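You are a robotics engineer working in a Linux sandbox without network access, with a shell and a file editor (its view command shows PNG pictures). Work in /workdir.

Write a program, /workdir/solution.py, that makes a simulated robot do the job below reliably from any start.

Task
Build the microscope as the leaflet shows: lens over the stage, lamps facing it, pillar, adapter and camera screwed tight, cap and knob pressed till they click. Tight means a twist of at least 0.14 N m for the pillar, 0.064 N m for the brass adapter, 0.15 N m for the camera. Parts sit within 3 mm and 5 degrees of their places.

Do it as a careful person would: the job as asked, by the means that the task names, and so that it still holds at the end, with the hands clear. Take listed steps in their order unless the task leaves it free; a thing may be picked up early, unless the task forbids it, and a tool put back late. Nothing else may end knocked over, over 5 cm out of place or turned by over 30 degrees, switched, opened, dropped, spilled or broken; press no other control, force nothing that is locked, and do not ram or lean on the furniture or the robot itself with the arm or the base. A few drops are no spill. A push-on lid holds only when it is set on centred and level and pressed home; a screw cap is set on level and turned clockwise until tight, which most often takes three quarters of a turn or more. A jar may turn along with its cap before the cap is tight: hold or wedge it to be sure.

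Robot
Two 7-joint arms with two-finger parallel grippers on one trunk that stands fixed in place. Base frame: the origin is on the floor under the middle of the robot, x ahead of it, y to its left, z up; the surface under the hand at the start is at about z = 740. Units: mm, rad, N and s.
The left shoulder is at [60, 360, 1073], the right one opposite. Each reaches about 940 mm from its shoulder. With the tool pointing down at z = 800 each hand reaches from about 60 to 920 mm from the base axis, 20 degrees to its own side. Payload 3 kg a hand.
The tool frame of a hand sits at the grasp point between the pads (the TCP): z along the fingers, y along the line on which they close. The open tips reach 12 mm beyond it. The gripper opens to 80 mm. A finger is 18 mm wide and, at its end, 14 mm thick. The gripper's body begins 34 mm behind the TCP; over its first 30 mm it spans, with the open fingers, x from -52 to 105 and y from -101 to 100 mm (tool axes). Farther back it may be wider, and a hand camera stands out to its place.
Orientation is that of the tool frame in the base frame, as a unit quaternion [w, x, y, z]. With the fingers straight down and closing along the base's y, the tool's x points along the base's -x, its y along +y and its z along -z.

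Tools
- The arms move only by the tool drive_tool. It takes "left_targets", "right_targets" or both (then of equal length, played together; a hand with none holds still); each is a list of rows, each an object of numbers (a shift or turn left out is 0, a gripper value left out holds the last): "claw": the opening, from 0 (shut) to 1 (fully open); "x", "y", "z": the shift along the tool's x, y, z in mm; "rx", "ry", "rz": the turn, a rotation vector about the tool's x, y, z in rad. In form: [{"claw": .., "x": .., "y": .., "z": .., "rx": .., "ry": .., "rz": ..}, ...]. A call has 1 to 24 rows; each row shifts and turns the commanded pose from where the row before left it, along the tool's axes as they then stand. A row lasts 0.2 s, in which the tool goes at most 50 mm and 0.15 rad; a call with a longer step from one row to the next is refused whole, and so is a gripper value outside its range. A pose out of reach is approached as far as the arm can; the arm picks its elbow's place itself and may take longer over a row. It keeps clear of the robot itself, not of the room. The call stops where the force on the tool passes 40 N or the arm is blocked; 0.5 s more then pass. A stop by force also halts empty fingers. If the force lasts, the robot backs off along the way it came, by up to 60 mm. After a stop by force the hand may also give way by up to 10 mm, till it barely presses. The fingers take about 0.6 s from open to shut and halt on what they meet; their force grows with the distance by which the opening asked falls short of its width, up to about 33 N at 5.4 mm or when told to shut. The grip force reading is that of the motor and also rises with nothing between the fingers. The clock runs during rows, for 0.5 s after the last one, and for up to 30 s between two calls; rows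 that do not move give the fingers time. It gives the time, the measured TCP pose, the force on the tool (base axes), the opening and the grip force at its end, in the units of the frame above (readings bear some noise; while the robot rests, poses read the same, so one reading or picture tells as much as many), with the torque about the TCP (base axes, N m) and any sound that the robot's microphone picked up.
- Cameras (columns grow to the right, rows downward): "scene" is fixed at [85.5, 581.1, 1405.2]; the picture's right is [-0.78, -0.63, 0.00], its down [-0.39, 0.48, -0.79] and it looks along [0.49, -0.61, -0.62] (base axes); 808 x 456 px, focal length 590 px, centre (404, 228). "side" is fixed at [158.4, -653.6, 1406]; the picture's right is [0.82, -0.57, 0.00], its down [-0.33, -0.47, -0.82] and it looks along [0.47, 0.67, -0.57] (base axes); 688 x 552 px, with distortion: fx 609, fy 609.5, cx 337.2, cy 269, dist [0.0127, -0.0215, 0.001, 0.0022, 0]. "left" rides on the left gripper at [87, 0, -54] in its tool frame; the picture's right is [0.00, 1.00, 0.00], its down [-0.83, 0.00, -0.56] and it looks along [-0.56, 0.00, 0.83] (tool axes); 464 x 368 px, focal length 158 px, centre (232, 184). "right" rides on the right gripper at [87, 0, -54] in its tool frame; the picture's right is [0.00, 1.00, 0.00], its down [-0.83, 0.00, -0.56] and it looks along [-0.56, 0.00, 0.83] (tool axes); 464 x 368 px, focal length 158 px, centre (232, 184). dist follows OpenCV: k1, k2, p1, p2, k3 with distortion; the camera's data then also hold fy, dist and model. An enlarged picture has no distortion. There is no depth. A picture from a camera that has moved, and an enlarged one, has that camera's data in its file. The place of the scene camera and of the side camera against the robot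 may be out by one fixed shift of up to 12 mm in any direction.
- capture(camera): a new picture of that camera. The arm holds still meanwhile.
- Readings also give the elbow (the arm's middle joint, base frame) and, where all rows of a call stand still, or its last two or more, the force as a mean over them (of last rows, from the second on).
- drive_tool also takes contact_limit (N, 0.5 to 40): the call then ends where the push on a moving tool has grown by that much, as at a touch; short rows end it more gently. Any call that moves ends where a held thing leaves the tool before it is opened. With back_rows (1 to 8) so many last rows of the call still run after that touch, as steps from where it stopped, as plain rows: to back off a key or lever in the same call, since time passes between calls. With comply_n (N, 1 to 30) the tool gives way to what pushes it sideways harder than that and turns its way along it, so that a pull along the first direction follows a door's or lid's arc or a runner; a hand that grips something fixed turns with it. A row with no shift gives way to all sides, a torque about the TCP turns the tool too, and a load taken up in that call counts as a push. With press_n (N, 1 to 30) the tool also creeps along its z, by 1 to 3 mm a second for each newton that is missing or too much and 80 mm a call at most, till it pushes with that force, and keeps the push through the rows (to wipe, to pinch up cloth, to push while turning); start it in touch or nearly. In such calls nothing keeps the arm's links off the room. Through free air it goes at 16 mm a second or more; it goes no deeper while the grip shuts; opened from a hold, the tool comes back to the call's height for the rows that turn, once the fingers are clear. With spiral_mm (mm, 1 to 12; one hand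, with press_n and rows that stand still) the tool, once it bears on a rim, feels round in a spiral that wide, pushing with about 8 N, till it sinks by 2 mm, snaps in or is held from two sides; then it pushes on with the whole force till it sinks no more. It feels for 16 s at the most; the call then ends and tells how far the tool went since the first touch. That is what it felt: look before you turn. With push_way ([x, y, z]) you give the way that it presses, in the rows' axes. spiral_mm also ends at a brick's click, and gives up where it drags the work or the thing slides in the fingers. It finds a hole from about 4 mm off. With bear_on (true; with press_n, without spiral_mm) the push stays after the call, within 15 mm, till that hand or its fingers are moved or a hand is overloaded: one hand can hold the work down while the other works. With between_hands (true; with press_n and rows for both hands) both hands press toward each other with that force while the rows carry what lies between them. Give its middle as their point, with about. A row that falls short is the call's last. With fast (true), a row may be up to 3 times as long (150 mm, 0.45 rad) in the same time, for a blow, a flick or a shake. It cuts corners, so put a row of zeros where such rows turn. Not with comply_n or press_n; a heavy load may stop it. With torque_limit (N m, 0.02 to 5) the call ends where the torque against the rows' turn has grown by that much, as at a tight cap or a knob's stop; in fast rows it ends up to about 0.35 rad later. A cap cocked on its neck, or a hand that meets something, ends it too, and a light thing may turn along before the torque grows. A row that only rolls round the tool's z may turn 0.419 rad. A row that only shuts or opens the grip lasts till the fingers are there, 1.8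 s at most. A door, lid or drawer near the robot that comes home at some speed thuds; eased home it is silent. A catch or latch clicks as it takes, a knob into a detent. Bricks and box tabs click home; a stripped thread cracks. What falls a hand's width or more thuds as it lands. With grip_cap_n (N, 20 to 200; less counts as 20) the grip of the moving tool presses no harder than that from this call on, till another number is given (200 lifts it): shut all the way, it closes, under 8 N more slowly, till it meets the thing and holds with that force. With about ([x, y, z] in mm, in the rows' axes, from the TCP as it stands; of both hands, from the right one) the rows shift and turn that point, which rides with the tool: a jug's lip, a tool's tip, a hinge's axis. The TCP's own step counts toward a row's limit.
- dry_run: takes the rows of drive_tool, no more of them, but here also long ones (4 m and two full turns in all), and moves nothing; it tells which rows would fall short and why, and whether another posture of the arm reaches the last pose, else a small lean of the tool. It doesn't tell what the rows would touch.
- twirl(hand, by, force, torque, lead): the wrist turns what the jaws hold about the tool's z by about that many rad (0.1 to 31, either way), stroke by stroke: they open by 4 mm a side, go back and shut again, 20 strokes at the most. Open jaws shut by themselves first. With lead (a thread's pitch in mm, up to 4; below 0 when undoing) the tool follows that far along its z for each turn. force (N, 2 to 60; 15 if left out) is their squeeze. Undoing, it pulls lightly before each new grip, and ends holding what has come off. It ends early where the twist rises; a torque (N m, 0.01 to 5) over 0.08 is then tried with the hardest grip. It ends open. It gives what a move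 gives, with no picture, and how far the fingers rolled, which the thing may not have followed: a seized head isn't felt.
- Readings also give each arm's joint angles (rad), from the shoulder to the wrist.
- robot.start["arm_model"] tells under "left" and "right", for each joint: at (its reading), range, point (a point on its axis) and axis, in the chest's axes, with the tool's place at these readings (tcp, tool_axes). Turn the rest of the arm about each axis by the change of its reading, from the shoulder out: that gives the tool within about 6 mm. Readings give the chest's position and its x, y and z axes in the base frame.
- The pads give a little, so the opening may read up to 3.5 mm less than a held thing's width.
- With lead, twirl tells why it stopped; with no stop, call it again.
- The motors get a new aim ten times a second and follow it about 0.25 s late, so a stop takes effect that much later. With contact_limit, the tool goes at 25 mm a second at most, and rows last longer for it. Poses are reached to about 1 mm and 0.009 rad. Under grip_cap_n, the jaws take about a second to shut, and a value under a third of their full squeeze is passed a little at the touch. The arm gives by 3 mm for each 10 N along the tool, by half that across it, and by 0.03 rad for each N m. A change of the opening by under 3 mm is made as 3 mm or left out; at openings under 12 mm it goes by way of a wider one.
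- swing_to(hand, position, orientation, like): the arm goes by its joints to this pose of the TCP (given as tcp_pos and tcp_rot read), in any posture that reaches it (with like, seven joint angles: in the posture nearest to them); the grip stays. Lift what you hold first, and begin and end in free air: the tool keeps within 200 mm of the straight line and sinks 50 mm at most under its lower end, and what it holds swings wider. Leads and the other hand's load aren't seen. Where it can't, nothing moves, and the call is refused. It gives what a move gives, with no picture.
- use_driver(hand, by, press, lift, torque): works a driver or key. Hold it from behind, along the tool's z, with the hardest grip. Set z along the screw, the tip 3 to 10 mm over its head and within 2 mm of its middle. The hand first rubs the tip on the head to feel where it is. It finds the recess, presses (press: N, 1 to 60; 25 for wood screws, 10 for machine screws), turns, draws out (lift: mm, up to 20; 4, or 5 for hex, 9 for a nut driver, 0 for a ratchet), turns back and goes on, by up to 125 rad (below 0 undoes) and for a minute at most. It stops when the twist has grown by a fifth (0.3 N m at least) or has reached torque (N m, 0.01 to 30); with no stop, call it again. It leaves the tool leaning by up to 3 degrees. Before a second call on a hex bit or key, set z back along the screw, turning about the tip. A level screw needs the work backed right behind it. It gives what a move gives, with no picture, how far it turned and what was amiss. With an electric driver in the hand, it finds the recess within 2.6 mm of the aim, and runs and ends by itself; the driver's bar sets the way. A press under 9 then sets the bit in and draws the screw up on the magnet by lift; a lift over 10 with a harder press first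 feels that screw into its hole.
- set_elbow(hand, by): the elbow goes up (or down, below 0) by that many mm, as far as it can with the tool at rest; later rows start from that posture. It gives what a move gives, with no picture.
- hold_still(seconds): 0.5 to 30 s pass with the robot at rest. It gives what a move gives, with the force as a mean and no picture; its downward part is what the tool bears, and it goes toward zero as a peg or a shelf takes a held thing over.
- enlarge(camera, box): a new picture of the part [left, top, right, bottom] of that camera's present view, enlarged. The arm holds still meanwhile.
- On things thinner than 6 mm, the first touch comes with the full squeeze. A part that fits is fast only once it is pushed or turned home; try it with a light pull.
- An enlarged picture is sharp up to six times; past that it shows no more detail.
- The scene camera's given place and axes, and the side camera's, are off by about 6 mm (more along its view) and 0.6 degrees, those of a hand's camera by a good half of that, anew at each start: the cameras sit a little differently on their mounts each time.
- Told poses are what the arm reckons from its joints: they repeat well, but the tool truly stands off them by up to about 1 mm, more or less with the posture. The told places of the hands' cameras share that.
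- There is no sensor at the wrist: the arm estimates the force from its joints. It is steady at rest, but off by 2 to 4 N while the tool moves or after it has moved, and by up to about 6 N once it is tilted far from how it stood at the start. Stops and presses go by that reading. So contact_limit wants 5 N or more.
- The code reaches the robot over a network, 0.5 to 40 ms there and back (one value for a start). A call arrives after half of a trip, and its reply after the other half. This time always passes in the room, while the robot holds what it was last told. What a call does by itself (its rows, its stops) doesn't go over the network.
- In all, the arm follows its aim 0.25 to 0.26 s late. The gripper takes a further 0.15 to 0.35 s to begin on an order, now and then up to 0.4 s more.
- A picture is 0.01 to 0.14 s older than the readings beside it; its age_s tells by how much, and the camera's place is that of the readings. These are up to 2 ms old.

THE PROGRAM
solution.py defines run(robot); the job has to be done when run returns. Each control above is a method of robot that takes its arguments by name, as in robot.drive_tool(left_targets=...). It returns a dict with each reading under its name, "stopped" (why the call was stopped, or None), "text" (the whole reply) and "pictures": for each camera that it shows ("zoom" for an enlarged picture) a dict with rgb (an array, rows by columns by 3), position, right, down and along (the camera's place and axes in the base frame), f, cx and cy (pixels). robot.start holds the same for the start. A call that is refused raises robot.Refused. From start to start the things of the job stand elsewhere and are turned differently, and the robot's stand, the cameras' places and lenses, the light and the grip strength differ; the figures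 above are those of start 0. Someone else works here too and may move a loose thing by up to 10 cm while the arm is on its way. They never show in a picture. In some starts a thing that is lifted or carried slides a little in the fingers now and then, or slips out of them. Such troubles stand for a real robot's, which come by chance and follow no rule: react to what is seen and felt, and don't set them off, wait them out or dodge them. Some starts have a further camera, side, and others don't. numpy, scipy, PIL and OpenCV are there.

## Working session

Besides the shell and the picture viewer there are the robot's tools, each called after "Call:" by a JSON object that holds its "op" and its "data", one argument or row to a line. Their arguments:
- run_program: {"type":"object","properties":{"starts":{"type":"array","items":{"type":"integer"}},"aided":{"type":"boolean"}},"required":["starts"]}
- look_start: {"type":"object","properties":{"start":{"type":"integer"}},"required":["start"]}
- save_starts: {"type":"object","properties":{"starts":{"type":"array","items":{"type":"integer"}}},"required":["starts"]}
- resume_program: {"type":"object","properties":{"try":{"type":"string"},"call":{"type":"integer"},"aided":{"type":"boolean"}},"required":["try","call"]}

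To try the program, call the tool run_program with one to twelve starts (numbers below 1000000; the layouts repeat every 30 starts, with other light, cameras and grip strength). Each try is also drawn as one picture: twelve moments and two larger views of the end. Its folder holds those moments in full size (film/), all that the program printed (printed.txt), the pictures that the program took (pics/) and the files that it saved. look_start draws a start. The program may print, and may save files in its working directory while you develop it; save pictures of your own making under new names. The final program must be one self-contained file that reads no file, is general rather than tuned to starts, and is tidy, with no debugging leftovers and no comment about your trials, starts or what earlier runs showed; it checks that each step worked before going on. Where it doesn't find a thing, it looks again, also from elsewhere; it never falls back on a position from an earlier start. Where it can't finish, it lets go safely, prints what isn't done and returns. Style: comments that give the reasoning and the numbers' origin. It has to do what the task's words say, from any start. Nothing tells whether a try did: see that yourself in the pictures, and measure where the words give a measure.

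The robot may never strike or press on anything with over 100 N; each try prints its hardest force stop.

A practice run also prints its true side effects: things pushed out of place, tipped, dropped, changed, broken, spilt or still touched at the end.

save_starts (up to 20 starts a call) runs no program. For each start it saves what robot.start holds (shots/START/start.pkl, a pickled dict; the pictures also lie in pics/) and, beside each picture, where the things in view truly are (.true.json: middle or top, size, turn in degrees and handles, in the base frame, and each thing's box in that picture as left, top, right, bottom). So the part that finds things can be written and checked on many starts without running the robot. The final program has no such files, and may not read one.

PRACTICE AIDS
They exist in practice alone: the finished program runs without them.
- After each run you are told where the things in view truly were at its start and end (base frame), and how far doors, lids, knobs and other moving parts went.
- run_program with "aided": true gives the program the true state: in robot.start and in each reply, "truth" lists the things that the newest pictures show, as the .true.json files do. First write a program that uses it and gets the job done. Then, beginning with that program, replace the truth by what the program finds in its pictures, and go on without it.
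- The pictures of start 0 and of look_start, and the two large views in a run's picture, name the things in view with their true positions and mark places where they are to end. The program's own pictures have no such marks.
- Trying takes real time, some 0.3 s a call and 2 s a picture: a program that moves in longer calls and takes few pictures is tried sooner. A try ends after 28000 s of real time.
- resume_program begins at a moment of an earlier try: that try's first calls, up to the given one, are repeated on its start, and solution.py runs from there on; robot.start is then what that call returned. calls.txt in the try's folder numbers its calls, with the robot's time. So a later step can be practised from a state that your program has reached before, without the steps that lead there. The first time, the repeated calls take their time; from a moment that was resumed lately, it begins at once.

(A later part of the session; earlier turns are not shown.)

```bash
cd /workdir; cat src/a_geom.py src/e_arm.py src/g_look.py src/i_scout.py
```

```text
import contextlib
import functools
import heapq
import itertools
import math
import re

import cv2
import numpy as np
from scipy.spatial.transform import Rotation

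# ----------------------------------------------------------------------------
# Geometry. Poses are 4 x 4 matrices; lengths are mm, angles rad unless named.
# ----------------------------------------------------------------------------

X, Y, Z = np.eye(3)
DEG = math.pi / 180


def unit(v):
    v = np.asarray(v, float)
    return v / np.maximum(np.linalg.norm(v, axis=-1, keepdims=True), 1e-12)


def turn(vector):
    """Rotation matrix of a rotation vector."""
    return cv2.Rodrigues(np.asarray(vector, float))[0]


def turn_vector(matrix):
    return Rotation.from_matrix(matrix).as_rotvec()


def pose(position=(0, 0, 0), rotation=None):
    out = np.eye(4)
    out[:3, 3] = position
    if rotation is not None:
        out[:3, :3] = rotation
    return out


def inverse(t):
    return pose(-t[:3, :3].T @ t[:3, 3], t[:3, :3].T)


def apply(t, points):
    return np.asarray(points, float) @ t[:3, :3].T + t[:3, 3]


def shifted(t, shift):
    """The pose moved by a vector given in the base's axes."""
    return pose(t[:3, 3] + shift, t[:3, :3])


def angle_between(a, b):
    return math.acos(float(np.clip(unit(a) @ unit(b), -1, 1)))


def shortest_turn(a, b):
    """The least rotation that takes direction a to direction b."""
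    axis = np.cross(a, b)
    if np.linalg.norm(axis) < 1e-9:
        axis = np.cross(a, X if abs(unit(a)[0]) < 0.9 else Y)
    return turn(unit(axis) * angle_between(a, b))


def wrap(angle, period=2 * math.pi):
    return (angle + period / 2) % period - period / 2


def heading(v):
    return math.atan2(v[1], v[0])


def pose_gap(a, b):
    """Distance and angle between two poses."""
    return (float(np.linalg.norm(a[:3, 3] - b[:3, 3])),
            float(np.linalg.norm(turn_vector(a[:3, :3].T @ b[:3, :3]))))
# ----------------------------------------------------------------------------
# Arm kinematics, for many postures at once, from the robot's own arm model.
# ----------------------------------------------------------------------------

REST_POSTURE = np.array([0.15, 0.25, 0.1, 1.95, 0.0, 1.0, 0.0])  # elbow up, as the robot stands at the start
EASE = np.array([0.5, 0.3, 1.0, 0.1, 0.3, 0.3, 0.0])  # how much each joint is wanted near that posture
JOINT_MARGIN = 0.1  # kept from the joints' ends, where the robot starts to fall short of its rows
STRETCHED = 0.65    # elbow angle under which the arm is nearly straight and stops following


class Arm:
    def __init__(self, model, chest, sign):
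        self.sign = sign  # the arms are mirror images: 1 for the left, -1 for the right
        self.at, self.limits = np.array(model["at"]), np.array(model["range"])
        self.points = apply(chest, model["point"])
        self.axes = unit(model["axis"]) @ chest[:3, :3].T
        self.tool = chest @ pose(model["tcp"], Rotation.from_matrix(np.transpose(model["tool_axes"])).as_matrix())
        self.cross = np.array([np.cross(np.eye(3), axis) for axis in self.axes])
        self.low, self.high = self.limits[:, 0] + JOINT_MARGIN, self.limits[:, 1] - JOINT_MARGIN
        self.low[3] = STRETCHED

    def forward(self, q):
        """For rows of joint angles: the tool's poses, and each joint's point and axis."""
        rotation, shift = np.tile(np.eye(3), (len(q), 1, 1)), np.zeros((len(q), 3))
        points, axes = np.zeros((2, len(q), 7, 3))
        for i, k in enumerate(self.cross):
            points[:, i], axes[:, i] = rotation @ self.points[i] + shift, rotation @ self.axes[i]
            a = (q[:, i] - self.at[i])[:, None, None]
            rotation = rotation @ (np.eye(3) + np.sin(a) * k + (1 - np.cos(a)) * (k @ k))
            shift = points[:, i] - rotation @ self.points[i]
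        tools = np.tile(np.eye(4), (len(q), 1, 1))
        tools[:, :3, :3], tools[:, :3, 3] = rotation @ self.tool[:3, :3], rotation @ self.tool[:3, 3] + shift
        return tools, points, axes

    def _step(self, q, goals, pull):
        """One least-squares step toward the goals (in metres and rad), and the error before it."""
        tools, points, axes = self.forward(q)
        jacobian = np.concatenate([np.cross(axes, tools[:, None, :3, 3] - points) / 400, axes], 2)
        error = np.hstack([(goals[:, :3, 3] - tools[:, :3, 3]) / 400,
                           turn_vector(goals[:, :3, :3] @ tools[:, :3, :3].transpose(0, 2, 1))])
        wanted = error - np.einsum("nij,ni->nj", jacobian, pull)
        gram = jacobian.transpose(0, 2, 1) @ jacobian + 1e-3 * np.eye(6)
        step = pull + (jacobian @ np.linalg.solve(gram, wanted[..., None]))[..., 0]
        return step / np.maximum(1, np.abs(step).max(1, keepdims=True) / 0.5), np.linalg.norm(error, axis=1)

    def solve(self, goals):
        """For each goal a list of postures that reach it, the most relaxed first."""
        if not len(goals):
            return []
        rolls = (0.0, 1.3, -1.3)  # of the forearm: tools that point sideways need it turned
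        goals = np.repeat(np.asarray(goals), len(rolls), 0)
        q = np.tile(REST_POSTURE, (len(goals), 1))
        q[:, 4] = np.tile(rolls, len(goals) // len(rolls))
        tools, _, axes = self.forward(q)
        swung = np.cross(tools[:, :3, 0], goals[:, :3, 0]) + np.cross(tools[:, :3, 1], goals[:, :3, 1])
        kept = (tools[:, :3, :2] * goals[:, :3, :2]).sum((1, 2))
        q[:, 6] += np.arctan2((swung * axes[:, 6]).sum(1), kept)
        for i in range(26):
            pull = (REST_POSTURE - q) * EASE * (0.25 if i < 20 else 0)
            step, error = self._step(q, goals, pull)
            q += step
            q[:, :6] = np.clip(q[:, :6], self.low[:6], self.high[:6])
        q[:, 6] = (q[:, 6] - self.low[6]) % (2 * math.pi) + self.low[6]
        good = (error < 2e-3) & (q[:, 6] < self.high[6])
        out = []
        for rows, fits in zip(q.reshape(-1, len(rolls), 7), good.reshape(-1, len(rolls))):
            rows = sorted(rows[fits], key=self.strain)
            out.append([r for i, r in enumerate(rows) if all(np.abs(r - o).max() > 0.2 for o in rows[:i])])
        return out

    def strain(self, q):
        """Grows with the distance from the rest posture and toward the joints' ends."""
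        room = np.minimum(q - self.low, self.high - q)
        return float(0.1 * (EASE * (q - REST_POSTURE) ** 2).sum() + (np.maximum(0.35 - room, 0) / 0.35).sum()
                     + 2 * max(abs(q[4]) - 2.2, 0))  # swing_to may find no way to a forearm that is rolled right over

    def follow(self, q, goals):
        """The postures in which the robot passes the poses by rows (it moves its joints least), or None."""
        out = []
        for goal in goals:
            for _ in range(12):
                step, error = self._step(q[None], goal[None], np.zeros((1, 7)))
                if error[0] < 1e-3:
                    break
                q = np.clip(q + step[0], self.low - JOINT_MARGIN / 2, self.high + JOINT_MARGIN / 2)
            else:
                return None
            out.append(q)
        return np.array(out)

    def links(self, q):
        """Balls that cover the arm from the middle of the upper arm to the wrist: centres for each row, and radii.
        The forearm holds the wrist from the robot's inner side, where it stands out by 130 mm."""
        _, points, axes = self.forward(q)
        shoulder, elbow, wrist, flange = points[:, 0], points[:, 3], points[:, 4], points[:, 6]
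        centres = ([shoulder + s * (elbow - shoulder) for s in (0.5, 0.75)]
                   + [elbow + s * (wrist - elbow) for s in (0, 0.2, 0.4, 0.6, 0.8, 1)] + [flange]
                   + [elbow + s * (wrist - elbow) - out * self.sign * axes[:, 5]
                      for s, out in ((0.6, 50), (0.8, 70), (1, 78))])
        return np.stack(centres, 1), np.array([80, 80, 85, 80, 80, 80, 80, 85, 65, 50, 48, 62.0])
# ----------------------------------------------------------------------------
# Looking. Only the hand cameras are used: they get close, and what is measured
# with a hand's own camera shares that arm's errors, which then cancel.
# ----------------------------------------------------------------------------

LOOK_DISTANCES = (165, 210, 270, 340, 420)
SHARPEST_ZOOM = 6


def snap(hand, points, border):
    """A picture from where the hand stands, enlarged to the points and a border (mm) around them."""
    wide = hand.wide
    local = apply(inverse(hand.pose @ hand.lens @ hand.mount), points)
    depth = np.maximum(local[:, 2:], 20.0)
    pixels, pad = wide["f"] * local[:, :2] / depth + [wide["cx"], wide["cy"]], wide["f"] * border / depth
    size = np.array(wide["rgb"].shape[1::-1], float)
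    low, high = np.clip((pixels - pad).min(0), 0, size), np.clip((pixels + pad).max(0), 0, size)
    span = size * max(((high - low) / size).max(), 1 / SHARPEST_ZOOM)
    corner = np.clip((low + high - span) / 2, 0, size - span)
    reply = hand.rig.call("enlarge", camera=hand.side, box=[round(v) for v in np.r_[corner, corner + span]])
    return View(reply["pictures"]["zoom"], hand)


def aimed(hand, target, yaw, tilt, distance):
    """The tool pose from which the camera looks straight at the target."""
    axes = tool_axes(yaw, tilt)
    return pose(target - axes @ apply(hand.lens, Z * distance), axes)


def take_stand(hand, tools, costs, subject=None):
    """Go to the cheapest of the poses that is in free air and in reach, counting what it hides of the subject.
    Gives whether there was one."""
    things = hand.obstacles()
    order = np.argsort(costs)
    best = (math.inf, None, None)
    for batch in np.array_split(order, math.ceil(len(order) / 12)):
        if costs[batch[0]] > best[0]:
            break
        batch = batch[hand.room(tools[batch], things, load=hand.load) >= FREE_AIR + 3]
        for i, postures in zip(batch, hand.arm.solve(tools[batch])):
            for posture in postures[:1]:
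                cost = costs[i] + hand.arm.strain(posture) + 0.15 * np.abs(posture - hand.posture).max()
                if subject:
                    cost += 4 * hidden_share(subject, apply(tools[i], EYE), things)
                if cost < best[0] and hand.arm_room([posture], things)[0] > 15:
                    best = (cost, tools[i], posture)
    if best[1] is None:
        return False
    hand.travel(*best[1:])
    hand.rig.rest()
    return True


def hidden_share(subject, eye, things):
    points, normals, areas, _ = subject.model.samples
    points, normals = apply(subject.pose, points), normals @ subject.pose[:3, :3].T
    weights = areas * np.maximum((normals * unit(eye - points)).sum(1), 0)
    return weights @ hidden(points, eye, [thing for thing in things if thing is not subject]) / weights.sum()


def look_from(hand, target, yaw, tilt, distance):
    """Stand for a look at a point, as near as can be to the given direction and distance."""
    options = np.array(list(itertools.product((0, -0.2, 0.2, -0.4, 0.4, -0.7, 0.7), (0, -0.15, 0.15, -0.3),
                                              (0, 30, 60, 100, 150))))
    tools = np.array([aimed(hand, target, *(option + [yaw, tilt, distance])) for option in options])
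    return take_stand(hand, tools, np.abs(options) @ [4, 8, 0.015])


def close_up(hand, thing, earlier=(), border=18.0):
    """A near picture of a thing, from another side than the earlier views."""
    middle = thing.middle
    options = np.array(list(itertools.product(np.arange(-180, 180, 15) * DEG, (0, 0.3, -0.25), LOOK_DISTANCES)))
    options = options[options[:, 2] > 1.9 * thing.model.radius]
    tools = np.array([aimed(hand, middle, *option) for option in options])
    costs = options[:, 2] / 120 + 0.8 * np.abs(options[:, 1] - 0.1)
    for view in earlier:
        costs += 2.5 * np.maximum(np.cos(options[:, 0] - heading(middle - view.pose[:3, 3])), 0)
    if not take_stand(hand, tools, costs, thing):
        raise Trouble(f"the {hand.side} hand has no place to look at the {thing.name} from")
    return snap(hand, apply(thing.pose, thing.model.shell), border)
# ----------------------------------------------------------------------------
# Where to look
# ----------------------------------------------------------------------------

WORKSPACE = ((400, -250), (800, 300))  # where a foot could stand for both arms to work on it
# Room that may hold something before it has been looked at: parts as high as the pillar, and the leaflet behind them.
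UNSEEN_TABLE = Model([Box((250, 700), (-1000, 1000), (600, 935), MAT), Box((700, 1200), (-1000, 1000), (600, 1015), MAT)])
UNSEEN_BENCH = Model([Box((-200, 215), (-1000, 1000), (-100, 165), MAT),
                      Box((0, 100), (-330, 330), (0, 300), MAT, frame=pose((185, 0, TABLE_TOP), turn(Y * 27 * DEG)))])


def explore(bench, attempt):
    """The first look round: the foot, the cameras' mounts, the leaflet, the parts. Each attempt looks from elsewhere."""
    rig, foot = bench.rig, bench.foot
    for thing in bench.fixed:
        thing.pose = None
    bench.unseen.model, bench.unseen.pose = UNSEEN_TABLE, np.eye(4)
    views = []
    for hand in rig.hands:
        hand.other.park()
        look_from(hand, np.array([580, hand.sign * (60 + 90 * (attempt % 3)), TABLE_HEIGHT]), -0.5 * hand.sign, 0, 520)
        views.append(View(rig.call("capture", camera=hand.side)["pictures"][hand.side], hand))
    at = bench.find_level(FOOT_ON_BOARD, views, WORKSPACE, TABLE_HEIGHT, np.arange(-30, 31, 6) * DEG, 14)[0]
    foot.pose = bench.board.pose = bench.table.pose = bench.unseen.pose = at
    bench.unseen.model = UNSEEN_BENCH

    # The foot seen from all round is the gauge for the cameras, which sit up to 8 mm off their told places.
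    gauge, views = [], []
    for hand in rig.hands[::-1]:
        hand.other.park()
        for yaw, tilt, distance in ((40, 0, 340), (0, 25, 400), (0, -30, 320), (-45, 10, 340), (-95, 0, 340)):
            if not look_from(hand, foot.middle, hand.sign * (yaw + 7 * attempt) * DEG, tilt * DEG, distance):
                continue
            gauge.append(snap(hand, apply(at, FOOT.shell), 25))
            if tilt > 20:  # this one also sees the leaflet
                views.append(snap(hand, apply(at, [(x, y, z) for x, z in ((200, -24), (380, 240)) for y in (-310, 310)]), 0))
        views += scan(bench, hand)
    share, _ = fit_edges(foot, gauge, [], (10, 10, 10, 0.01, 0.01, 0.1), (20, 14, 10, 7, 5, 3, 2, 1.5, 1.2, 1), True)
    if share < SURE:
        raise Trouble("the foot was not found")
    bench.board.pose = bench.table.pose = foot.pose
    bench.find_leaflet(views)
    bench.assign(bench.parts, views, bench.area(PART_AREA))
    bench.unseen.pose = None


def scan(bench, hand):
    """Views of the hand's half of the bench: four cells, each from two sides."""
    cells = [apply(bench.board.pose, (x, hand.sign * y, -10)) for x, y in ((-70, 90), (-70, 270), (145, 270), (145, 90))]
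    return look_over(hand, [(cell, -45) for cell in cells] + [(cell, 25) for cell in cells[::-1]], 105)


def look_over(hand, sights, reach):
    """Steep views of squares of the bench, given as (middle, yaw). The yaw is varied a little, so that no two
    searches see the same."""
    return [snap(hand, middle + reach * np.array([X + Y, X - Y, Y - X, -X - Y]), 0) for middle, yaw in sights
            if look_from(hand, middle, hand.sign * (yaw + hand.rig.random.uniform(-8, 8)) * DEG, -8 * DEG, 340)]


def nearer_hands(rig, point):
    return sorted(rig.hands, key=lambda hand: -hand.sign * point[1])


def search_bench(bench, but=None):
    """Look for all the loose parts, all over the bench."""
    views = []
    for hand in bench.rig.hands:
        hand.other.park()
        views += scan(bench, hand)
    bench.assign([part for part in bench.parts if part not in [*bench.fixed, but]], views, bench.area(PART_AREA))


def search_around(bench, part):
    """Look for a part within 150 mm of where it was last."""
    middle, hand = np.append(part.middle[:2], bench.floor(part.middle)), nearer_hands(bench.rig, part.middle)[0]
    hand.other.park()
    if views := look_over(hand, [(middle, yaw) for yaw in (-70, 0, 60)], 150):
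        bench.assign([part], views, square(middle, 150))


def close_ups(hand, thing, border=18.0, also=None):
    """Near pictures from two sides. Pictures of a second thing from the same places share their errors."""
    hand.other.park()
    views, others = [], []
    for _ in range(2):
        views.append(close_up(hand, thing, views, border))
        if also:
            others.append(snap(hand, apply(also.pose, also.model.shell), 15))
    return (views, others) if also else views


def locate(bench, part):
    """Measure a part's pose from near by. Where it isn't, search for it, farther each time."""
    for searches in range(4):
        if part.pose is not None and not part.astray:
            believed = part.pose
            if bench.pinpoint(part, close_ups(nearer_hands(bench.rig, part.middle)[0], part)) > SURE:
                part.margin = 1.0
                for other in bench.loose(but=[part]):  # what was seen from afar in the same place was a mistake
                    other.astray = overlap(part, other) > 5
                return
            part.pose, part.astray = believed, True
        if searches == 0 and part.pose is not None:
            search_around(bench, part)
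        elif searches < 3:
            search_bench(bench)
    raise Trouble(f"the {part.name} was not found")
```

```bash
cd /workdir; cat src/b_solids.py src/d_vision.py
```

```text
# ----------------------------------------------------------------------------
# Solids. One description of each part serves the picture search (coloured
# surface points), the fine fit (edges) and the clearance checks (distance).
# ----------------------------------------------------------------------------

SKIN = 0.25  # solids are shrunk by this for sight lines, so that they don't hide their own edges
HOUSING = 20.0  # sight lines end this far from the camera, outside its own housing


def slab(origin, ray, low, high):
    """Stretch of each ray (0 at the origin, 1 at its end) between two parallel planes."""
    ray = np.where(np.abs(ray) < 1e-9, 1e-9, ray)
    a, b = (low - origin) / ray, (high - origin) / ray
    return np.minimum(a, b), np.maximum(a, b)


def greatest(v):
    """Of the three coordinates; many times faster than max along so short an axis."""
    return np.maximum(np.maximum(v[..., 0], v[..., 1]), v[..., 2])


def circle(count):
    a = (np.arange(count) + 0.5) * 2 * math.pi / count
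    return np.stack([np.cos(a), np.sin(a), 0 * a], 1)


def spread(low, high, step):
    count = max(1, round((high - low) / step))
    return low + (np.arange(count) + 0.5) * (high - low) / count


def ticks(low, high, step):
    return np.linspace(low, high, math.ceil((high - low) / step) + 1)


def edge_rows(point, tangent, normal_a, normal_b, fillet):
    """Edge samples as rows: point, tangent, the two faces' normals, fillet radius.

    Of a rounded edge the fillet's centre line is kept, from which the outline
    follows for any direction of view.
    """
    point, tangent, normal_a, normal_b = np.broadcast_arrays(point, tangent, normal_a, normal_b)
    return np.column_stack([point - fillet * (normal_a + normal_b), tangent, normal_a, normal_b,
                            np.full(len(point), float(fillet))])


class Cylinder:
    """A cylinder along its frame's z; with a bore, a tube."""

    def __init__(self, diameter, z0, z1, colour, bore=0.0, fillet=0.0, frame=None, top=None):
        self.r, self.z0, self.z1, self.bore = diameter / 2, z0, z1, bore / 2
        self.colour, self.top, self.fillet = colour, top or colour, fillet
        self.frame = np.eye(4) if frame is None else frame
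        self.back = inverse(self.frame)

    def edges(self, eye, step):
        rows = []
        for radius, side, fillet in ((self.r, 1, self.fillet), (self.bore, -1, 0.0)):
            if radius:
                out = circle(max(16, round(2 * math.pi * round(radius) / step)))
                for z, face in ((self.z0, -Z), (self.z1, Z)):
                    rows.append(edge_rows(out * radius + z * Z, np.cross(Z, out), side * out, face, fillet))
        reach = math.hypot(eye[0], eye[1])
        if reach > self.r * 1.05:
            z = spread(0, 1, step / max(1, round(self.z1 - self.z0)))
            z = self.z0 + self.fillet + z * (self.z1 - self.z0 - 2 * self.fillet)
            for side in (1, -1):
                a = heading(eye) + side * math.acos(self.r / reach)
                out = np.array([math.cos(a), math.sin(a), 0])
                lean = 0.01 * unit([eye[0], eye[1], 0])
                rows.append(edge_rows(out * self.r + z[:, None] * Z, Z, out + lean, out - lean, 0.0))
        return np.vstack(rows)

    def entry(self, origin, ray):
        """Where along each ray (0 to 1) it enters the solid; infinite where it doesn't."""
        t0, t1 = slab(origin[:, 2], ray[:, 2], self.z0 + SKIN, self.z1 - SKIN)
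        o, d = origin[:, :2], ray[:, :2]
        a = np.maximum((d * d).sum(1), 1e-9)
        b = (o * d).sum(1) / a
        radius = self.r - SKIN - 0.3 * self.fillet
        root = b * b - ((o * o).sum(1) - radius ** 2) / a
        half = np.sqrt(np.maximum(root, 0))
        t0 = np.maximum(np.maximum(t0, -b - half), 0)
        t1 = np.minimum(np.minimum(t1, -b + half), 1)
        hit = (root > 0) & (t1 > t0)
        if self.bore:
            widest = np.maximum(np.linalg.norm(o + t0[:, None] * d, axis=1),
                                np.linalg.norm(o + t1[:, None] * d, axis=1))
            hit &= widest > self.bore + SKIN
        return np.where(hit, t0, np.inf)

    def distance(self, p):
        radial = np.hypot(p[..., 0], p[..., 1])
        a = np.maximum(radial - self.r, self.bore - radial) if self.bore else radial - self.r
        b = np.maximum(self.z0 - p[..., 2], p[..., 2] - self.z1)
        return np.hypot(np.maximum(a, 0), np.maximum(b, 0)) + np.minimum(np.maximum(a, b), 0)

    def surface(self, step):
        """Patches as (points, normals, area of each, colour)."""
        out = circle(max(8, round(2 * math.pi * self.r / step)))
        z = spread(self.z0, self.z1, step)
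        side = (out[None] * self.r + z[:, None, None] * Z).reshape(-1, 3)
        patches = [(side, np.tile(out, (len(z), 1)),
                    2 * math.pi * self.r * (self.z1 - self.z0) / len(side), self.colour)]
        ring = np.vstack([circle(max(4, round(2 * math.pi * r / step))) * r
                          for r in spread(self.bore, self.r, step)])
        area = math.pi * (self.r ** 2 - self.bore ** 2) / len(ring)
        for z, face, colour in ((self.z0, -Z, self.colour), (self.z1, Z, self.top)):
            patches.append((ring + z * Z, np.tile(face, (len(ring), 1)), area, colour))
        return patches

    def shell(self, step):
        """Points on the surface, the rims among them."""
        out = circle(max(8, round(2 * math.pi * self.r / step)))
        return (out[None] * self.r + ticks(self.z0, self.z1, step)[:, None, None] * Z).reshape(-1, 3)


class Box:
    """A box given by its spans; with a hole, a square tube along z."""

    def __init__(self, xs, ys, zs, colour, fillet=0.0, hole=0.0, corner=0.0, frame=None):
        spans = np.array([xs, ys, zs], float)
        self.half = (spans[:, 1] - spans[:, 0]) / 2
        self.colour, self.fillet, self.hole, self.corner = colour, fillet, hole / 2, corner
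        self.frame = (np.eye(4) if frame is None else frame) @ pose(spans.mean(1))
        self.back = inverse(self.frame)

    def edges(self, eye, step):
        rows, axes = [], np.eye(3)
        for k in range(3):
            if k == 2 and self.corner:
                continue
            i, j = (k + 1) % 3, (k + 2) % 3
            length = self.half[k] - max(self.fillet, self.corner)
            along = spread(-1, 1, step / max(1, round(length)))[:, None] * length * axes[k]
            for a in (axes[i], -axes[i]):
                for b in (axes[j], -axes[j]):
                    rows.append(edge_rows(along + (a + b) * self.half, axes[k], a, b, self.fillet))
        if self.hole:
            for out in (X, Y, -X, -Y):
                along = spread(-0.8, 0.8, 0.4)[:, None] * self.hole * np.cross(Z, out)
                rows.append(edge_rows(along + out * self.hole + self.half[2] * Z, np.cross(Z, out), -out, Z, 0.0))
        return np.vstack(rows)

    def entry(self, origin, ray):
        half = self.half - SKIN - 0.3 * self.fillet
        t0, t1 = slab(origin.T, ray.T, -half[:, None], half[:, None])
        t0, t1 = functools.reduce(np.maximum, t0, 0.0), functools.reduce(np.minimum, t1, 1.0)
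        return np.where(t1 > t0, t0, np.inf)

    def distance(self, p):
        d = np.abs(p) - self.half
        outside = np.maximum(d, 0)
        return np.sqrt(np.einsum("...i,...i", outside, outside)) + np.minimum(greatest(d), 0)

    def surface(self, step):
        patches, axes = [], np.eye(3)
        for k in range(3):
            i, j = (k + 1) % 3, (k + 2) % 3
            grid = (spread(-self.half[i], self.half[i], step)[:, None, None] * axes[i]
                    + spread(-self.half[j], self.half[j], step)[None, :, None] * axes[j]).reshape(-1, 3)
            area = 4 * self.half[i] * self.half[j] / len(grid)
            for face in (axes[k], -axes[k]):
                patches.append((grid + face * self.half, np.tile(face, (len(grid), 1)), area, self.colour))
        return patches

    def shell(self, step):
        """Points on the surface, the edges and corners among them."""
        grid = np.stack(np.meshgrid(*[ticks(-h, h, step) for h in self.half]), -1).reshape(-1, 3)
        return grid[self.distance(grid) > -1e-6]


class Model:
    """A rigid body made of solids. Marks are circles (centre, diameter) on its top or, at z = 0, its underside."""

    def __init__(self, solids, marks=(), round_=False, alike=()):
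        self.solids, self.marks, self.round = solids, marks, round_
        self.alike = [np.eye(3), *alike]  # turns about its middle after which it looks the same
        size = max(float(np.ptp(s.shell(100.0), axis=0).max()) for s in solids)
        self.shell = np.vstack([apply(s.frame, s.shell(max(6.0, size / 25))) for s in solids])
        self.low, self.high = self.shell.min(0), self.shell.max(0)
        self.middle = (self.low + self.high) / 2
        self.radius = float(np.linalg.norm(self.shell - self.middle, axis=1).max())

    def distance(self, points):
        return np.min([s.distance(apply(s.back, points)) for s in self.solids], axis=0)

    def hides(self, points, eye):
        return np.isfinite(self.entries(points, eye - points - HOUSING * unit(eye - points))).any(0)

    def entries(self, origins, rays):
        return np.array([s.entry(apply(s.back, origins), rays @ s.frame[:3, :3]) for s in self.solids])

    def twist(self, a, b):
        """The angle between two attitudes, as far as it shows."""
        if self.round:
            return min(angle_between(a[:, 2], b @ same[:, 2]) for same in self.alike)
        return math.acos(min(1.0, max(np.trace(a.T @ b @ same) - 1 for same in self.alike) / 2 + 1e-9))

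    def alike_poses(self, a, b, shift=2.0, angle=0.1):
        return (np.linalg.norm(apply(a, self.middle) - apply(b, self.middle)) < shift
                and self.twist(a[:3, :3], b[:3, :3]) < angle)

    def changed(self, at, change):
        """The pose after three shifts and three turns about the middle, in the base's axes."""
        middle = apply(at, self.middle)
        return pose(middle + change[:3], turn(change[3:6])) @ shifted(at, -middle)

    def samples(self):
        """Some 200 patches of the outer surface: points, normals, areas and colours."""
        step = math.sqrt(sum(len(p) * a for s in self.solids for p, _, a, _ in s.surface(self.radius)) / 220)
        patches = [(apply(s.frame, p), n @ s.frame[:3, :3].T, np.full(len(p), a), np.full(len(p), c))
                   for s in self.solids for p, n, a, c in s.surface(step)]
        columns = [np.concatenate(column) for column in zip(*patches)]
        outer = self.distance(columns[0] + 0.3 * columns[1]) > 0.1
        return [column[outer] for column in columns]

    def edges(self, eye, step):
        """Edge samples for an eye: points, tangents, which of them show, and which are outline."""
        rows = []
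        for s in self.solids:
            e = s.edges(apply(s.back, eye), step)
            e[:, :12] = (e[:, :12].reshape(-1, 3) @ s.frame[:3, :3].T).reshape(-1, 12)
            e[:, :3] += s.frame[:3, 3]
            rows.append(e)
        for centre, diameter in self.marks:
            out = circle(max(12, round(math.pi * round(diameter) / step)))
            face = Z if centre[2] else -Z
            rows.append(edge_rows(out * diameter / 2 + centre, np.cross(Z, out), face, face, 0.0))
        e = np.vstack(rows)
        point, tangent, a, b, fillet = e[:, :3], e[:, 3:6], e[:, 6:9], e[:, 9:12], e[:, 12]
        sight = unit(eye - point)
        faces_a, faces_b = (a * sight).sum(1) > 0, (b * sight).sum(1) > 0
        outline = faces_a != faces_b
        across = unit(np.cross(tangent, sight))
        across *= np.sign((across * (a + b)).sum(1))[:, None]
        point = point + fillet[:, None] * np.where(outline[:, None], across, unit(a + b))
        # Inside the outline a rounded edge is only a soft shade and can't be measured.
        shows = (outline | (faces_a & (fillet < 0.7))) & ~self.hides(point, eye)
        return point, tangent, shows, outline


class Thing:
    """A model at a pose in the base frame; the pose is None while it is not known."""

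    def __init__(self, name, model, at=None, margin=0.0):
        self.name, self.model, self.pose, self.margin = name, model, at, margin
        self.astray = False  # it is known not to be at that pose any more
        self.likely = []     # poses off the ground into which it may have dropped

    @property
    def middle(self):
        return apply(self.pose, self.model.middle)

    def distance(self, points, horizon):
        """Distance of each point less the thing's margin; exact only up to the horizon."""
        local = apply(inverse(self.pose), points)
        out = greatest(np.maximum(self.model.low - local, local - self.model.high))
        near = out < horizon
        if near.any():
            out[near] = self.model.distance(local[near])
        return out - self.margin


def overlap(a, b):
    """How deep two things reach into each other."""
    return max(-p.distance(apply(q.pose, q.model.shell), 0).min() - p.margin for p, q in ((a, b), (b, a)))


def hidden(points, eye, things):
    """Which points are out of the eye's sight behind any of the things."""
    out = np.zeros(len(points), bool)
    ray = points - eye
    for thing in things:
        share = np.clip(ray @ (thing.middle - eye) / (ray * ray).sum(1), 0, 1)
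        near = ~out & (np.linalg.norm(eye + share[:, None] * ray - thing.middle, axis=1) < thing.model.radius + 1)
        if near.any():
            back = inverse(thing.pose)
            out[near] = thing.model.hides(apply(back, points[near]), apply(back, eye))
    return out
# ----------------------------------------------------------------------------
# Pictures
# ----------------------------------------------------------------------------

# The materials as Gaussians in log(red / green), log(blue / green) and log(brightness against the white foot):
# colour, mean, spread. Glossy black and bare metal mirror the blue board, and the board has deep shadows.
MATERIALS = [
    (BOARD, (-0.56, 0.40, -0.38), (0.05, 0.035, 0.22)), (MAT, (-0.48, -0.16, -0.65), (0.06, 0.045, 0.3)),
    (BOARD, (-0.53, 0.40, -0.95), (0.08, 0.055, 0.3)),
    (BLACK, (-0.04, 0.06, -1.50), (0.06, 0.06, 0.33)), (BLACK, (-0.20, 0.15, -1.70), (0.12, 0.12, 0.28)),
    (LIGHT, (-0.01, 0.02, -0.25), (0.045, 0.05, 0.3)), (LIGHT, (-0.20, 0.16, -0.35), (0.11, 0.1, 0.22)),
    (BLUE, (-0.70, 0.73, -0.55), (0.22, 0.11, 0.35)), (BLUE, (-0.42, 0.55, -0.45), (0.08, 0.08, 0.3)),
    (RED, (1.05, -0.05, -0.40), (0.25, 0.12, 0.45)), (RED, (0.60, 0.12, -0.90), (0.25, 0.13, 0.4)),
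    (GOLD, (0.12, -1.08, -0.60), (0.2, 0.25, 0.6))]


def camera_pose(picture):
    axes = np.column_stack([picture["right"], picture["down"], picture["along"]])
    return pose(picture["position"], Rotation.from_matrix(axes).as_matrix())


class View:
    """A hand camera's picture, with the arms as they stood when it was taken."""

    def __init__(self, picture, hand):
< truncated lines 307-318 >
...property
    def eye(self):
        return self.pose[:3, 3]

    def project(self, points):
        """Pixels and depths."""
        local = apply(inverse(self.pose), points)
        depth = np.maximum(local[..., 2:], 1.0)
        return self.centre + self.f * local[..., :2] / depth, depth[..., 0]

    def inside(self, pixels, border=0):
        return ((pixels > border) & (pixels < self.size - 1 - border)).all(-1)

    def chances(self):
        """For every second pixel, the chance of each colour. The board and the mat serve as grey cards."""
        logs = np.log(self.smooth[::2, ::2] + 3.5)
        hues = np.dstack([logs[..., 0] - logs[..., 1], logs[..., 2] - logs[..., 1], logs.max(2)])
        cards = [hues - np.float32(mean) for _, mean, _ in MATERIALS[:2]]
        cards = np.vstack([card[np.hypot(card[..., 0], card[..., 1]) < 0.15] for card in cards])
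        if len(cards) > 0.05 * hues[..., 0].size:
            self.hand.cast = np.median(cards, axis=0)
        likelihoods = np.zeros((MIXED, *hues.shape[:2]), np.float32)
        for colour, mean, spread in MATERIALS:
            offs = (hues - np.float32(self.hand.cast + mean)) / np.float32(spread)
            likelihoods[colour] += np.exp(-0.5 * np.einsum("ijk,ijk->ij", offs, offs)) / np.prod(spread)
        chances = likelihoods / (likelihoods.sum(0) + 1.0)  # 1 stands for all the colours that are none of these
        chances[[BLACK, LIGHT]] += 0.15 * chances[[LIGHT, BLACK]]  # glare makes black light, and shade white dark
        return chances

    def _layer(self, thing):
        """The thing's distance and colour along the ray of every fourth pixel; kept while it stays in place."""
        if thing not in self.layers or not np.array_equal(self.layers[thing][0], thing.pose):
            grid = np.dstack(np.meshgrid(*[np.arange(0, n, 4) for n in self.size]))
            back = inverse(thing.pose)
            rays = unit(np.dstack([(grid - self.centre) / self.f, np.ones(grid.shape[:2])]))
            rays, eye = rays @ (back @ self.pose)[:3, :3].T, apply(back, self.eye)
            near = np.linalg.norm(np.cross(rays, thing.model.middle - eye), axis=2) < thing.model.radius
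            entries = thing.model.entries(eye + HOUSING * rays[near], 2000 * rays[near])
            distance, colour = np.full(near.shape, np.inf, np.float32), np.full(near.shape, MIXED)
            distance[near] = HOUSING + 2000 * entries.min(0)
            colour[near] = np.array([solid.colour for solid in thing.model.solids])[entries.argmin(0)]
            self.layers[thing] = thing.pose.copy(), distance, colour
        return self.layers[thing][1:]

    def gains(self, scenery):
        """For every second pixel: how much better each colour explains it than the scenery does (a log ratio),
        and how far the scenery is. Where an arm is in the way, that distance is 0."""
        def grown(mask, by):
            mask = cv2.resize(mask.astype(np.uint8), self.chances.shape[:0:-1], interpolation=cv2.INTER_NEAREST)
            return cv2.dilate(mask, np.ones((by, by), np.uint8))

        arms = np.min([self._layer(thing)[0] for thing in self.arms], axis=0)
        distance, explained = np.full(arms.shape, np.inf, np.float32), 0.25
        if scenery:
            distances, colours = map(np.array, zip(*map(self._layer, scenery)))
            distance, colours = distances.min(0), np.take_along_axis(colours, distances.argmin(0)[None], 0)[0]
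            rivals = [*self.chances, np.maximum(self.chances[LIGHT], 0.2)]
            explained = np.max([grown(colours == colour, 3) * rival for colour, rival in enumerate(rivals)], axis=0)
        distance = cv2.resize(distance, self.chances.shape[:0:-1], interpolation=cv2.INTER_NEAREST)
        distance[grown(arms < 140, 7) > 0] = 0  # the own fingers, blurred and only roughly modelled
        distance[grown(np.isfinite(arms) & (arms >= 140), 1) > 0] = 0
        return np.log((self.chances + 0.05) / (explained + 0.05)).astype(np.float32), distance

    def edges_near(self, thing, scenery, reach):
        """For the thing's edges in sight, the picture's edges within reach (mm) of them.

        Gives the points; for each the direction in which a shift shows, the gap in mm
        along it, and how clear the edge is (0 to 1); and which points are outline.
        """
        step = max(1.5, thing.model.radius / 25)
        points, tangents, shows, outline = thing.model.edges(apply(inverse(thing.pose), self.eye), step)
        points, tangents = apply(thing.pose, points), tangents @ thing.pose[:3, :3].T
        pixels, depth = self.project(points)
        shows &= self.inside(pixels, 4)
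        shows[shows] = ~hidden(points[shows], self.eye, [t for t in scenery + self.arms if t is not thing])
        points, pixels, scale = points[shows], pixels[shows], self.f / depth[shows]
        if not len(points):
            return points, points, scale, scale, outline[shows]
        along = unit(self.project(points + 0.1 * tangents[shows])[0] - pixels)
        across = along[:, ::-1] * [-1, 1]
        half = int(np.clip(math.ceil(reach * np.median(scale)), 2, 40))
        offsets = np.arange(-half - 2, half + 3)
        grid = (pixels[:, None, None] + np.arange(-2, 3)[:, None, None] * along[:, None, None]
                + offsets[:, None] * across[:, None, None]).astype(np.float32).reshape(len(points), -1, 2)
        profile = cv2.remap(self.smooth, grid, None, cv2.INTER_LINEAR, borderMode=cv2.BORDER_REPLICATE)
        profile = profile.reshape(len(points), 5, -1, 3).mean(1)
        slope = np.linalg.norm(profile[:, 2:] - profile[:, :-2], axis=2) / 2
        before, here, after = slope[:, :-2], slope[:, 1:-1], slope[:, 2:]
        # Grain grows with the brightness, so an edge is judged against that.
        level = here / (1.2 + 0.02 * profile[:, 2:-2].mean(2))
        merit = (here >= before) * (here >= after) * np.sqrt(np.minimum(level, 6))
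        merit *= np.exp(-(offsets[2:-2] / half) ** 2)
        pick = np.arange(len(points)), merit.argmax(1)
        a, b, c = before[pick], here[pick], after[pick]
        found = pick[1] - half + np.clip(0.5 * (a - c) / np.minimum(a - 2 * b + c, -1e-6), -0.5, 0.5)
        clarity = np.clip((level[pick] - 0.6) / 1.4, 0, 1) * (merit[pick] > 0)
        ways = np.column_stack([across, -(across * (pixels - self.centre)).sum(1) / self.f]) @ self.pose[:3, :3].T
        return points, ways, found / scale, clarity, outline[shows]


POSTURE_ERROR = 0.5   # by how much an arm's told pose differs from posture to posture
EDGE_ERROR = 0.14     # of a thing's place in one picture; its samples are not independent
FINE = (1.8, 1.2, 0.9, 0.7)  # how far edges are sought in the last rounds of a fit


def likely_changes(spread):
    return np.diag(spread) if np.ndim(spread) == 1 else spread


def fit_edges(thing, views, scenery, spread=(3, 3, 3, 0.15, 0.15, 0.15), reaches=(2.5, *FINE), calibrate=False):
    """Move the thing till its edges meet those in the views (Gauss-Newton with robust weights).

    The spread (three shifts, three turns) tells how far it is likely to be off; as a matrix, its columns are the
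    likely changes. Each view may be shifted by its arm's error. With calibrate, the mounts of the cameras are found
    as well. Gives the share of the edges that were met, and their number in a view.
    """
    hands = sorted({view.hand for view in views}, key=lambda hand: hand.side) if calibrate else []
    changes = likely_changes(spread)
    sigmas = np.r_[np.ones(6), [POSTURE_ERROR] * 3 * len(views), np.repeat((4, 0.01) * len(hands), 3)]
    state, first = np.zeros(len(sigmas)), thing.pose
    mounts = [hand.mount for hand in hands]
    for reach in reaches:
        rows, gaps, clarities = [], [], []
        for i, view in enumerate(views):
            shift, told = slice(6 + 3 * i, 9 + 3 * i), view.told
            view.told = shifted(told, state[shift])
            points, ways, gap, clarity, _ = view.edges_near(thing, scenery, reach)
            row = np.zeros((len(points), len(state)))
            row[:, :6], row[:, shift] = np.hstack([ways, np.cross(points - thing.middle, ways)]) @ changes, -ways
            if calibrate:
                column = len(state) - 6 * (len(hands) - hands.index(view.hand))
                levers = np.cross(points - view.eye, ways)
                row[:, column:column + 6] = -np.hstack([ways @ view.pose[:3, :3], levers @ view.pose[:3, :3]])
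            view.told = told
            rows.append(row)
            gaps.append(gap)
            clarities.append(clarity)
        weights = np.concatenate([clarity / max(len(clarity), 60) for clarity in clarities]) / EDGE_ERROR ** 2
        rows, gaps = np.vstack(rows), np.concatenate(gaps)
        step = np.zeros(len(state))
        for width in (1.0, 0.6, 0.45, 0.45):
            trust = weights / (1 + ((rows @ step - gaps) / (width * reach)) ** 2) ** 2
            step = np.linalg.solve(rows.T @ (rows * trust[:, None]) + np.diag(sigmas ** -2.0),
                                   rows.T @ (trust * gaps) - state / sigmas ** 2)
        state += step
        thing.pose = thing.model.changed(first, changes @ state[:6])
        for hand, mount, change in zip(hands, mounts, state[6 + 3 * len(views):].reshape(-1, 6)):
            hand.mount = mount @ pose(change[:3], turn(change[3:]))
    met = np.concatenate(clarities) * np.exp(-((rows @ step - gaps) / (0.8 * reaches[-1])) ** 2)
    # A thing that has all but left the pictures proves nothing by the few edges that remain.
    return float(met.sum() / max(len(met), 15 + 30 * len(views))), len(met) / len(views)


class Evidence:
    """What a set of views says about where a thing may be, given the rest of the scenery."""

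    def __init__(self, views, scenery):
        self.maps = {view: view.gains(scenery) for view in views}

    def _sample(self, view, points):
        """The points' pixels in the view's maps, whether they are in sight, and the ways to the eye."""
        pixels, depth = view.project(points)
        seen = view.inside(pixels, 1) & (depth > 1)
        column, row = np.moveaxis(np.where(seen[..., None], pixels / 2 + 0.5, 0).astype(int), -1, 0)
        rays = view.eye - points
        length = np.sqrt(np.einsum("...i,...i", rays, rays))
        return row, column, seen & (self.maps[view][1][row, column] > length - 12), rays / length[..., None]

    def at_points(self, points):
        """Each colour's mean gain over the views that see a point."""
        total, count = np.zeros((MIXED, *points.shape[:-1]), np.float32), np.full(points.shape[:-1], 0.7, np.float32)
        for view, (gains, _) in self.maps.items():
            row, column, seen, _ = self._sample(view, points)
            total += gains[:, row, column] * seen
            count += seen
        return total / count

    def judge(self, model, near):
        """A function that gives poses near the given one their merit: the mean gain over the model's outline
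        and over the views that show it, scaled so that a full match on a plain ground is about 1."""
        points, normals, areas, colours = model.samples
        shares = {view: self._sample(view, apply(near, points))[2].mean() for view in self.maps}
        views = {view: areas * ~model.hides(points + 0.5 * normals, apply(inverse(near), view.eye))
                 for view, share in shares.items() if share > 0.4 * max(shares.values())}
        full = 0.75 * areas.sum() * (0.3 + len(views))  # the mean outline is a quarter of the surface; the most gain is 3

        def merit(poses):
            rotations = poses[:, :3, :3].transpose(0, 2, 1)
            placed, facing, total = points @ rotations + poses[:, None, :3, 3], normals @ rotations, np.zeros(len(poses))
            for view, open_areas in views.items():
                row, column, seen, rays = self._sample(view, placed)
                gains = self.maps[view][0][colours, row, column]
                shown = open_areas * seen * np.maximum(np.einsum("...i,...i", facing, rays), 0)
                total += (shown * np.minimum(gains, 1.6 * gains)).sum(1)  # a wrong colour tells more than a right one
            return total / full

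        return merit

    def merit(self, model, at):
        return float(self.judge(model, at)(at[None])[0])


def climb(score, start, middle, spread, random, rounds=6, crowd=90):
    """The best pose near the start and its score (cross-entropy method). Spread: three shifts and three turns."""
    pivot = apply(start, middle)
    mean, spread, best = np.zeros(6), np.array(spread, float), (-math.inf, start)
    for _ in range(rounds):
        changes = mean + spread * np.vstack([np.zeros(6), random.normal(size=(crowd, 6))])
        poses = np.tile(np.eye(4), (len(changes), 1, 1))
        poses[:, :3, :3] = Rotation.from_rotvec(changes[:, 3:]).as_matrix() @ start[:3, :3]
        poses[:, :3, 3] = pivot + changes[:, :3] - poses[:, :3, :3] @ middle
        scores = score(poses)
        elite = np.argsort(-scores)[:crowd // 8]
        mean, spread = changes[elite].mean(0), 0.3 * spread + 0.7 * changes[elite].std(0)
        best = max(best, (scores[elite[0]], poses[elite[0]]), key=lambda entry: entry[0])
    return best


def sweep(evidence, model, attitudes, box, floor, step, count):
    """Try the model in each attitude all over a box (low and high x, y), resting on the floor, a function
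    of points. Gives the poses that do best, no two alike."""
    points, _, areas, colours = model.samples
    border = math.ceil(model.radius / step) + 1
    xs, ys = (np.arange(low - border * step, high + (border + 1) * step, step) for low, high in zip(*box))
    ground = np.dstack(np.meshgrid(xs, ys, indexing="ij"))
    ground = np.dstack([ground, floor(ground)])
    lifts = [np.append(a[:2] @ -model.middle, -(model.shell @ a[2]).min()) for a in attitudes]
    cells = [np.round((points @ a.T + lift) / step).astype(int) for a, lift in zip(attitudes, lifts)]
    levels = np.arange(max(cell[:, 2].max() for cell in cells) + 1) * step
    volume = evidence.at_points((ground + levels[:, None, None, None] * Z).astype(np.float32))
    nx, ny = len(xs) - 2 * border, len(ys) - 2 * border
    scores = np.zeros((len(attitudes), nx, ny), np.float32)
    for layer, cell in zip(scores, cells):
        for (i, j, k), area, colour in zip(cell + [border, border, 0], areas.tolist(), colours):
            layer += area * volume[colour, k, i:i + nx, j:j + ny]
    found = []
    for _ in range(count):
        a, i, j = np.unravel_index(scores.argmax(), scores.shape)
        found.append(pose(ground[i + border, j + border] + lifts[a], attitudes[a]))
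        alike = [model.twist(attitudes[a], other) < 0.6 for other in attitudes]
        around = np.s_[max(i - border, 0):i + border, max(j - border, 0):j + border]
        scores[(alike, *around)] = -np.inf
        scores[(slice(None), *around)] *= 0.94  # so that other places get their turn, too
    return found
```

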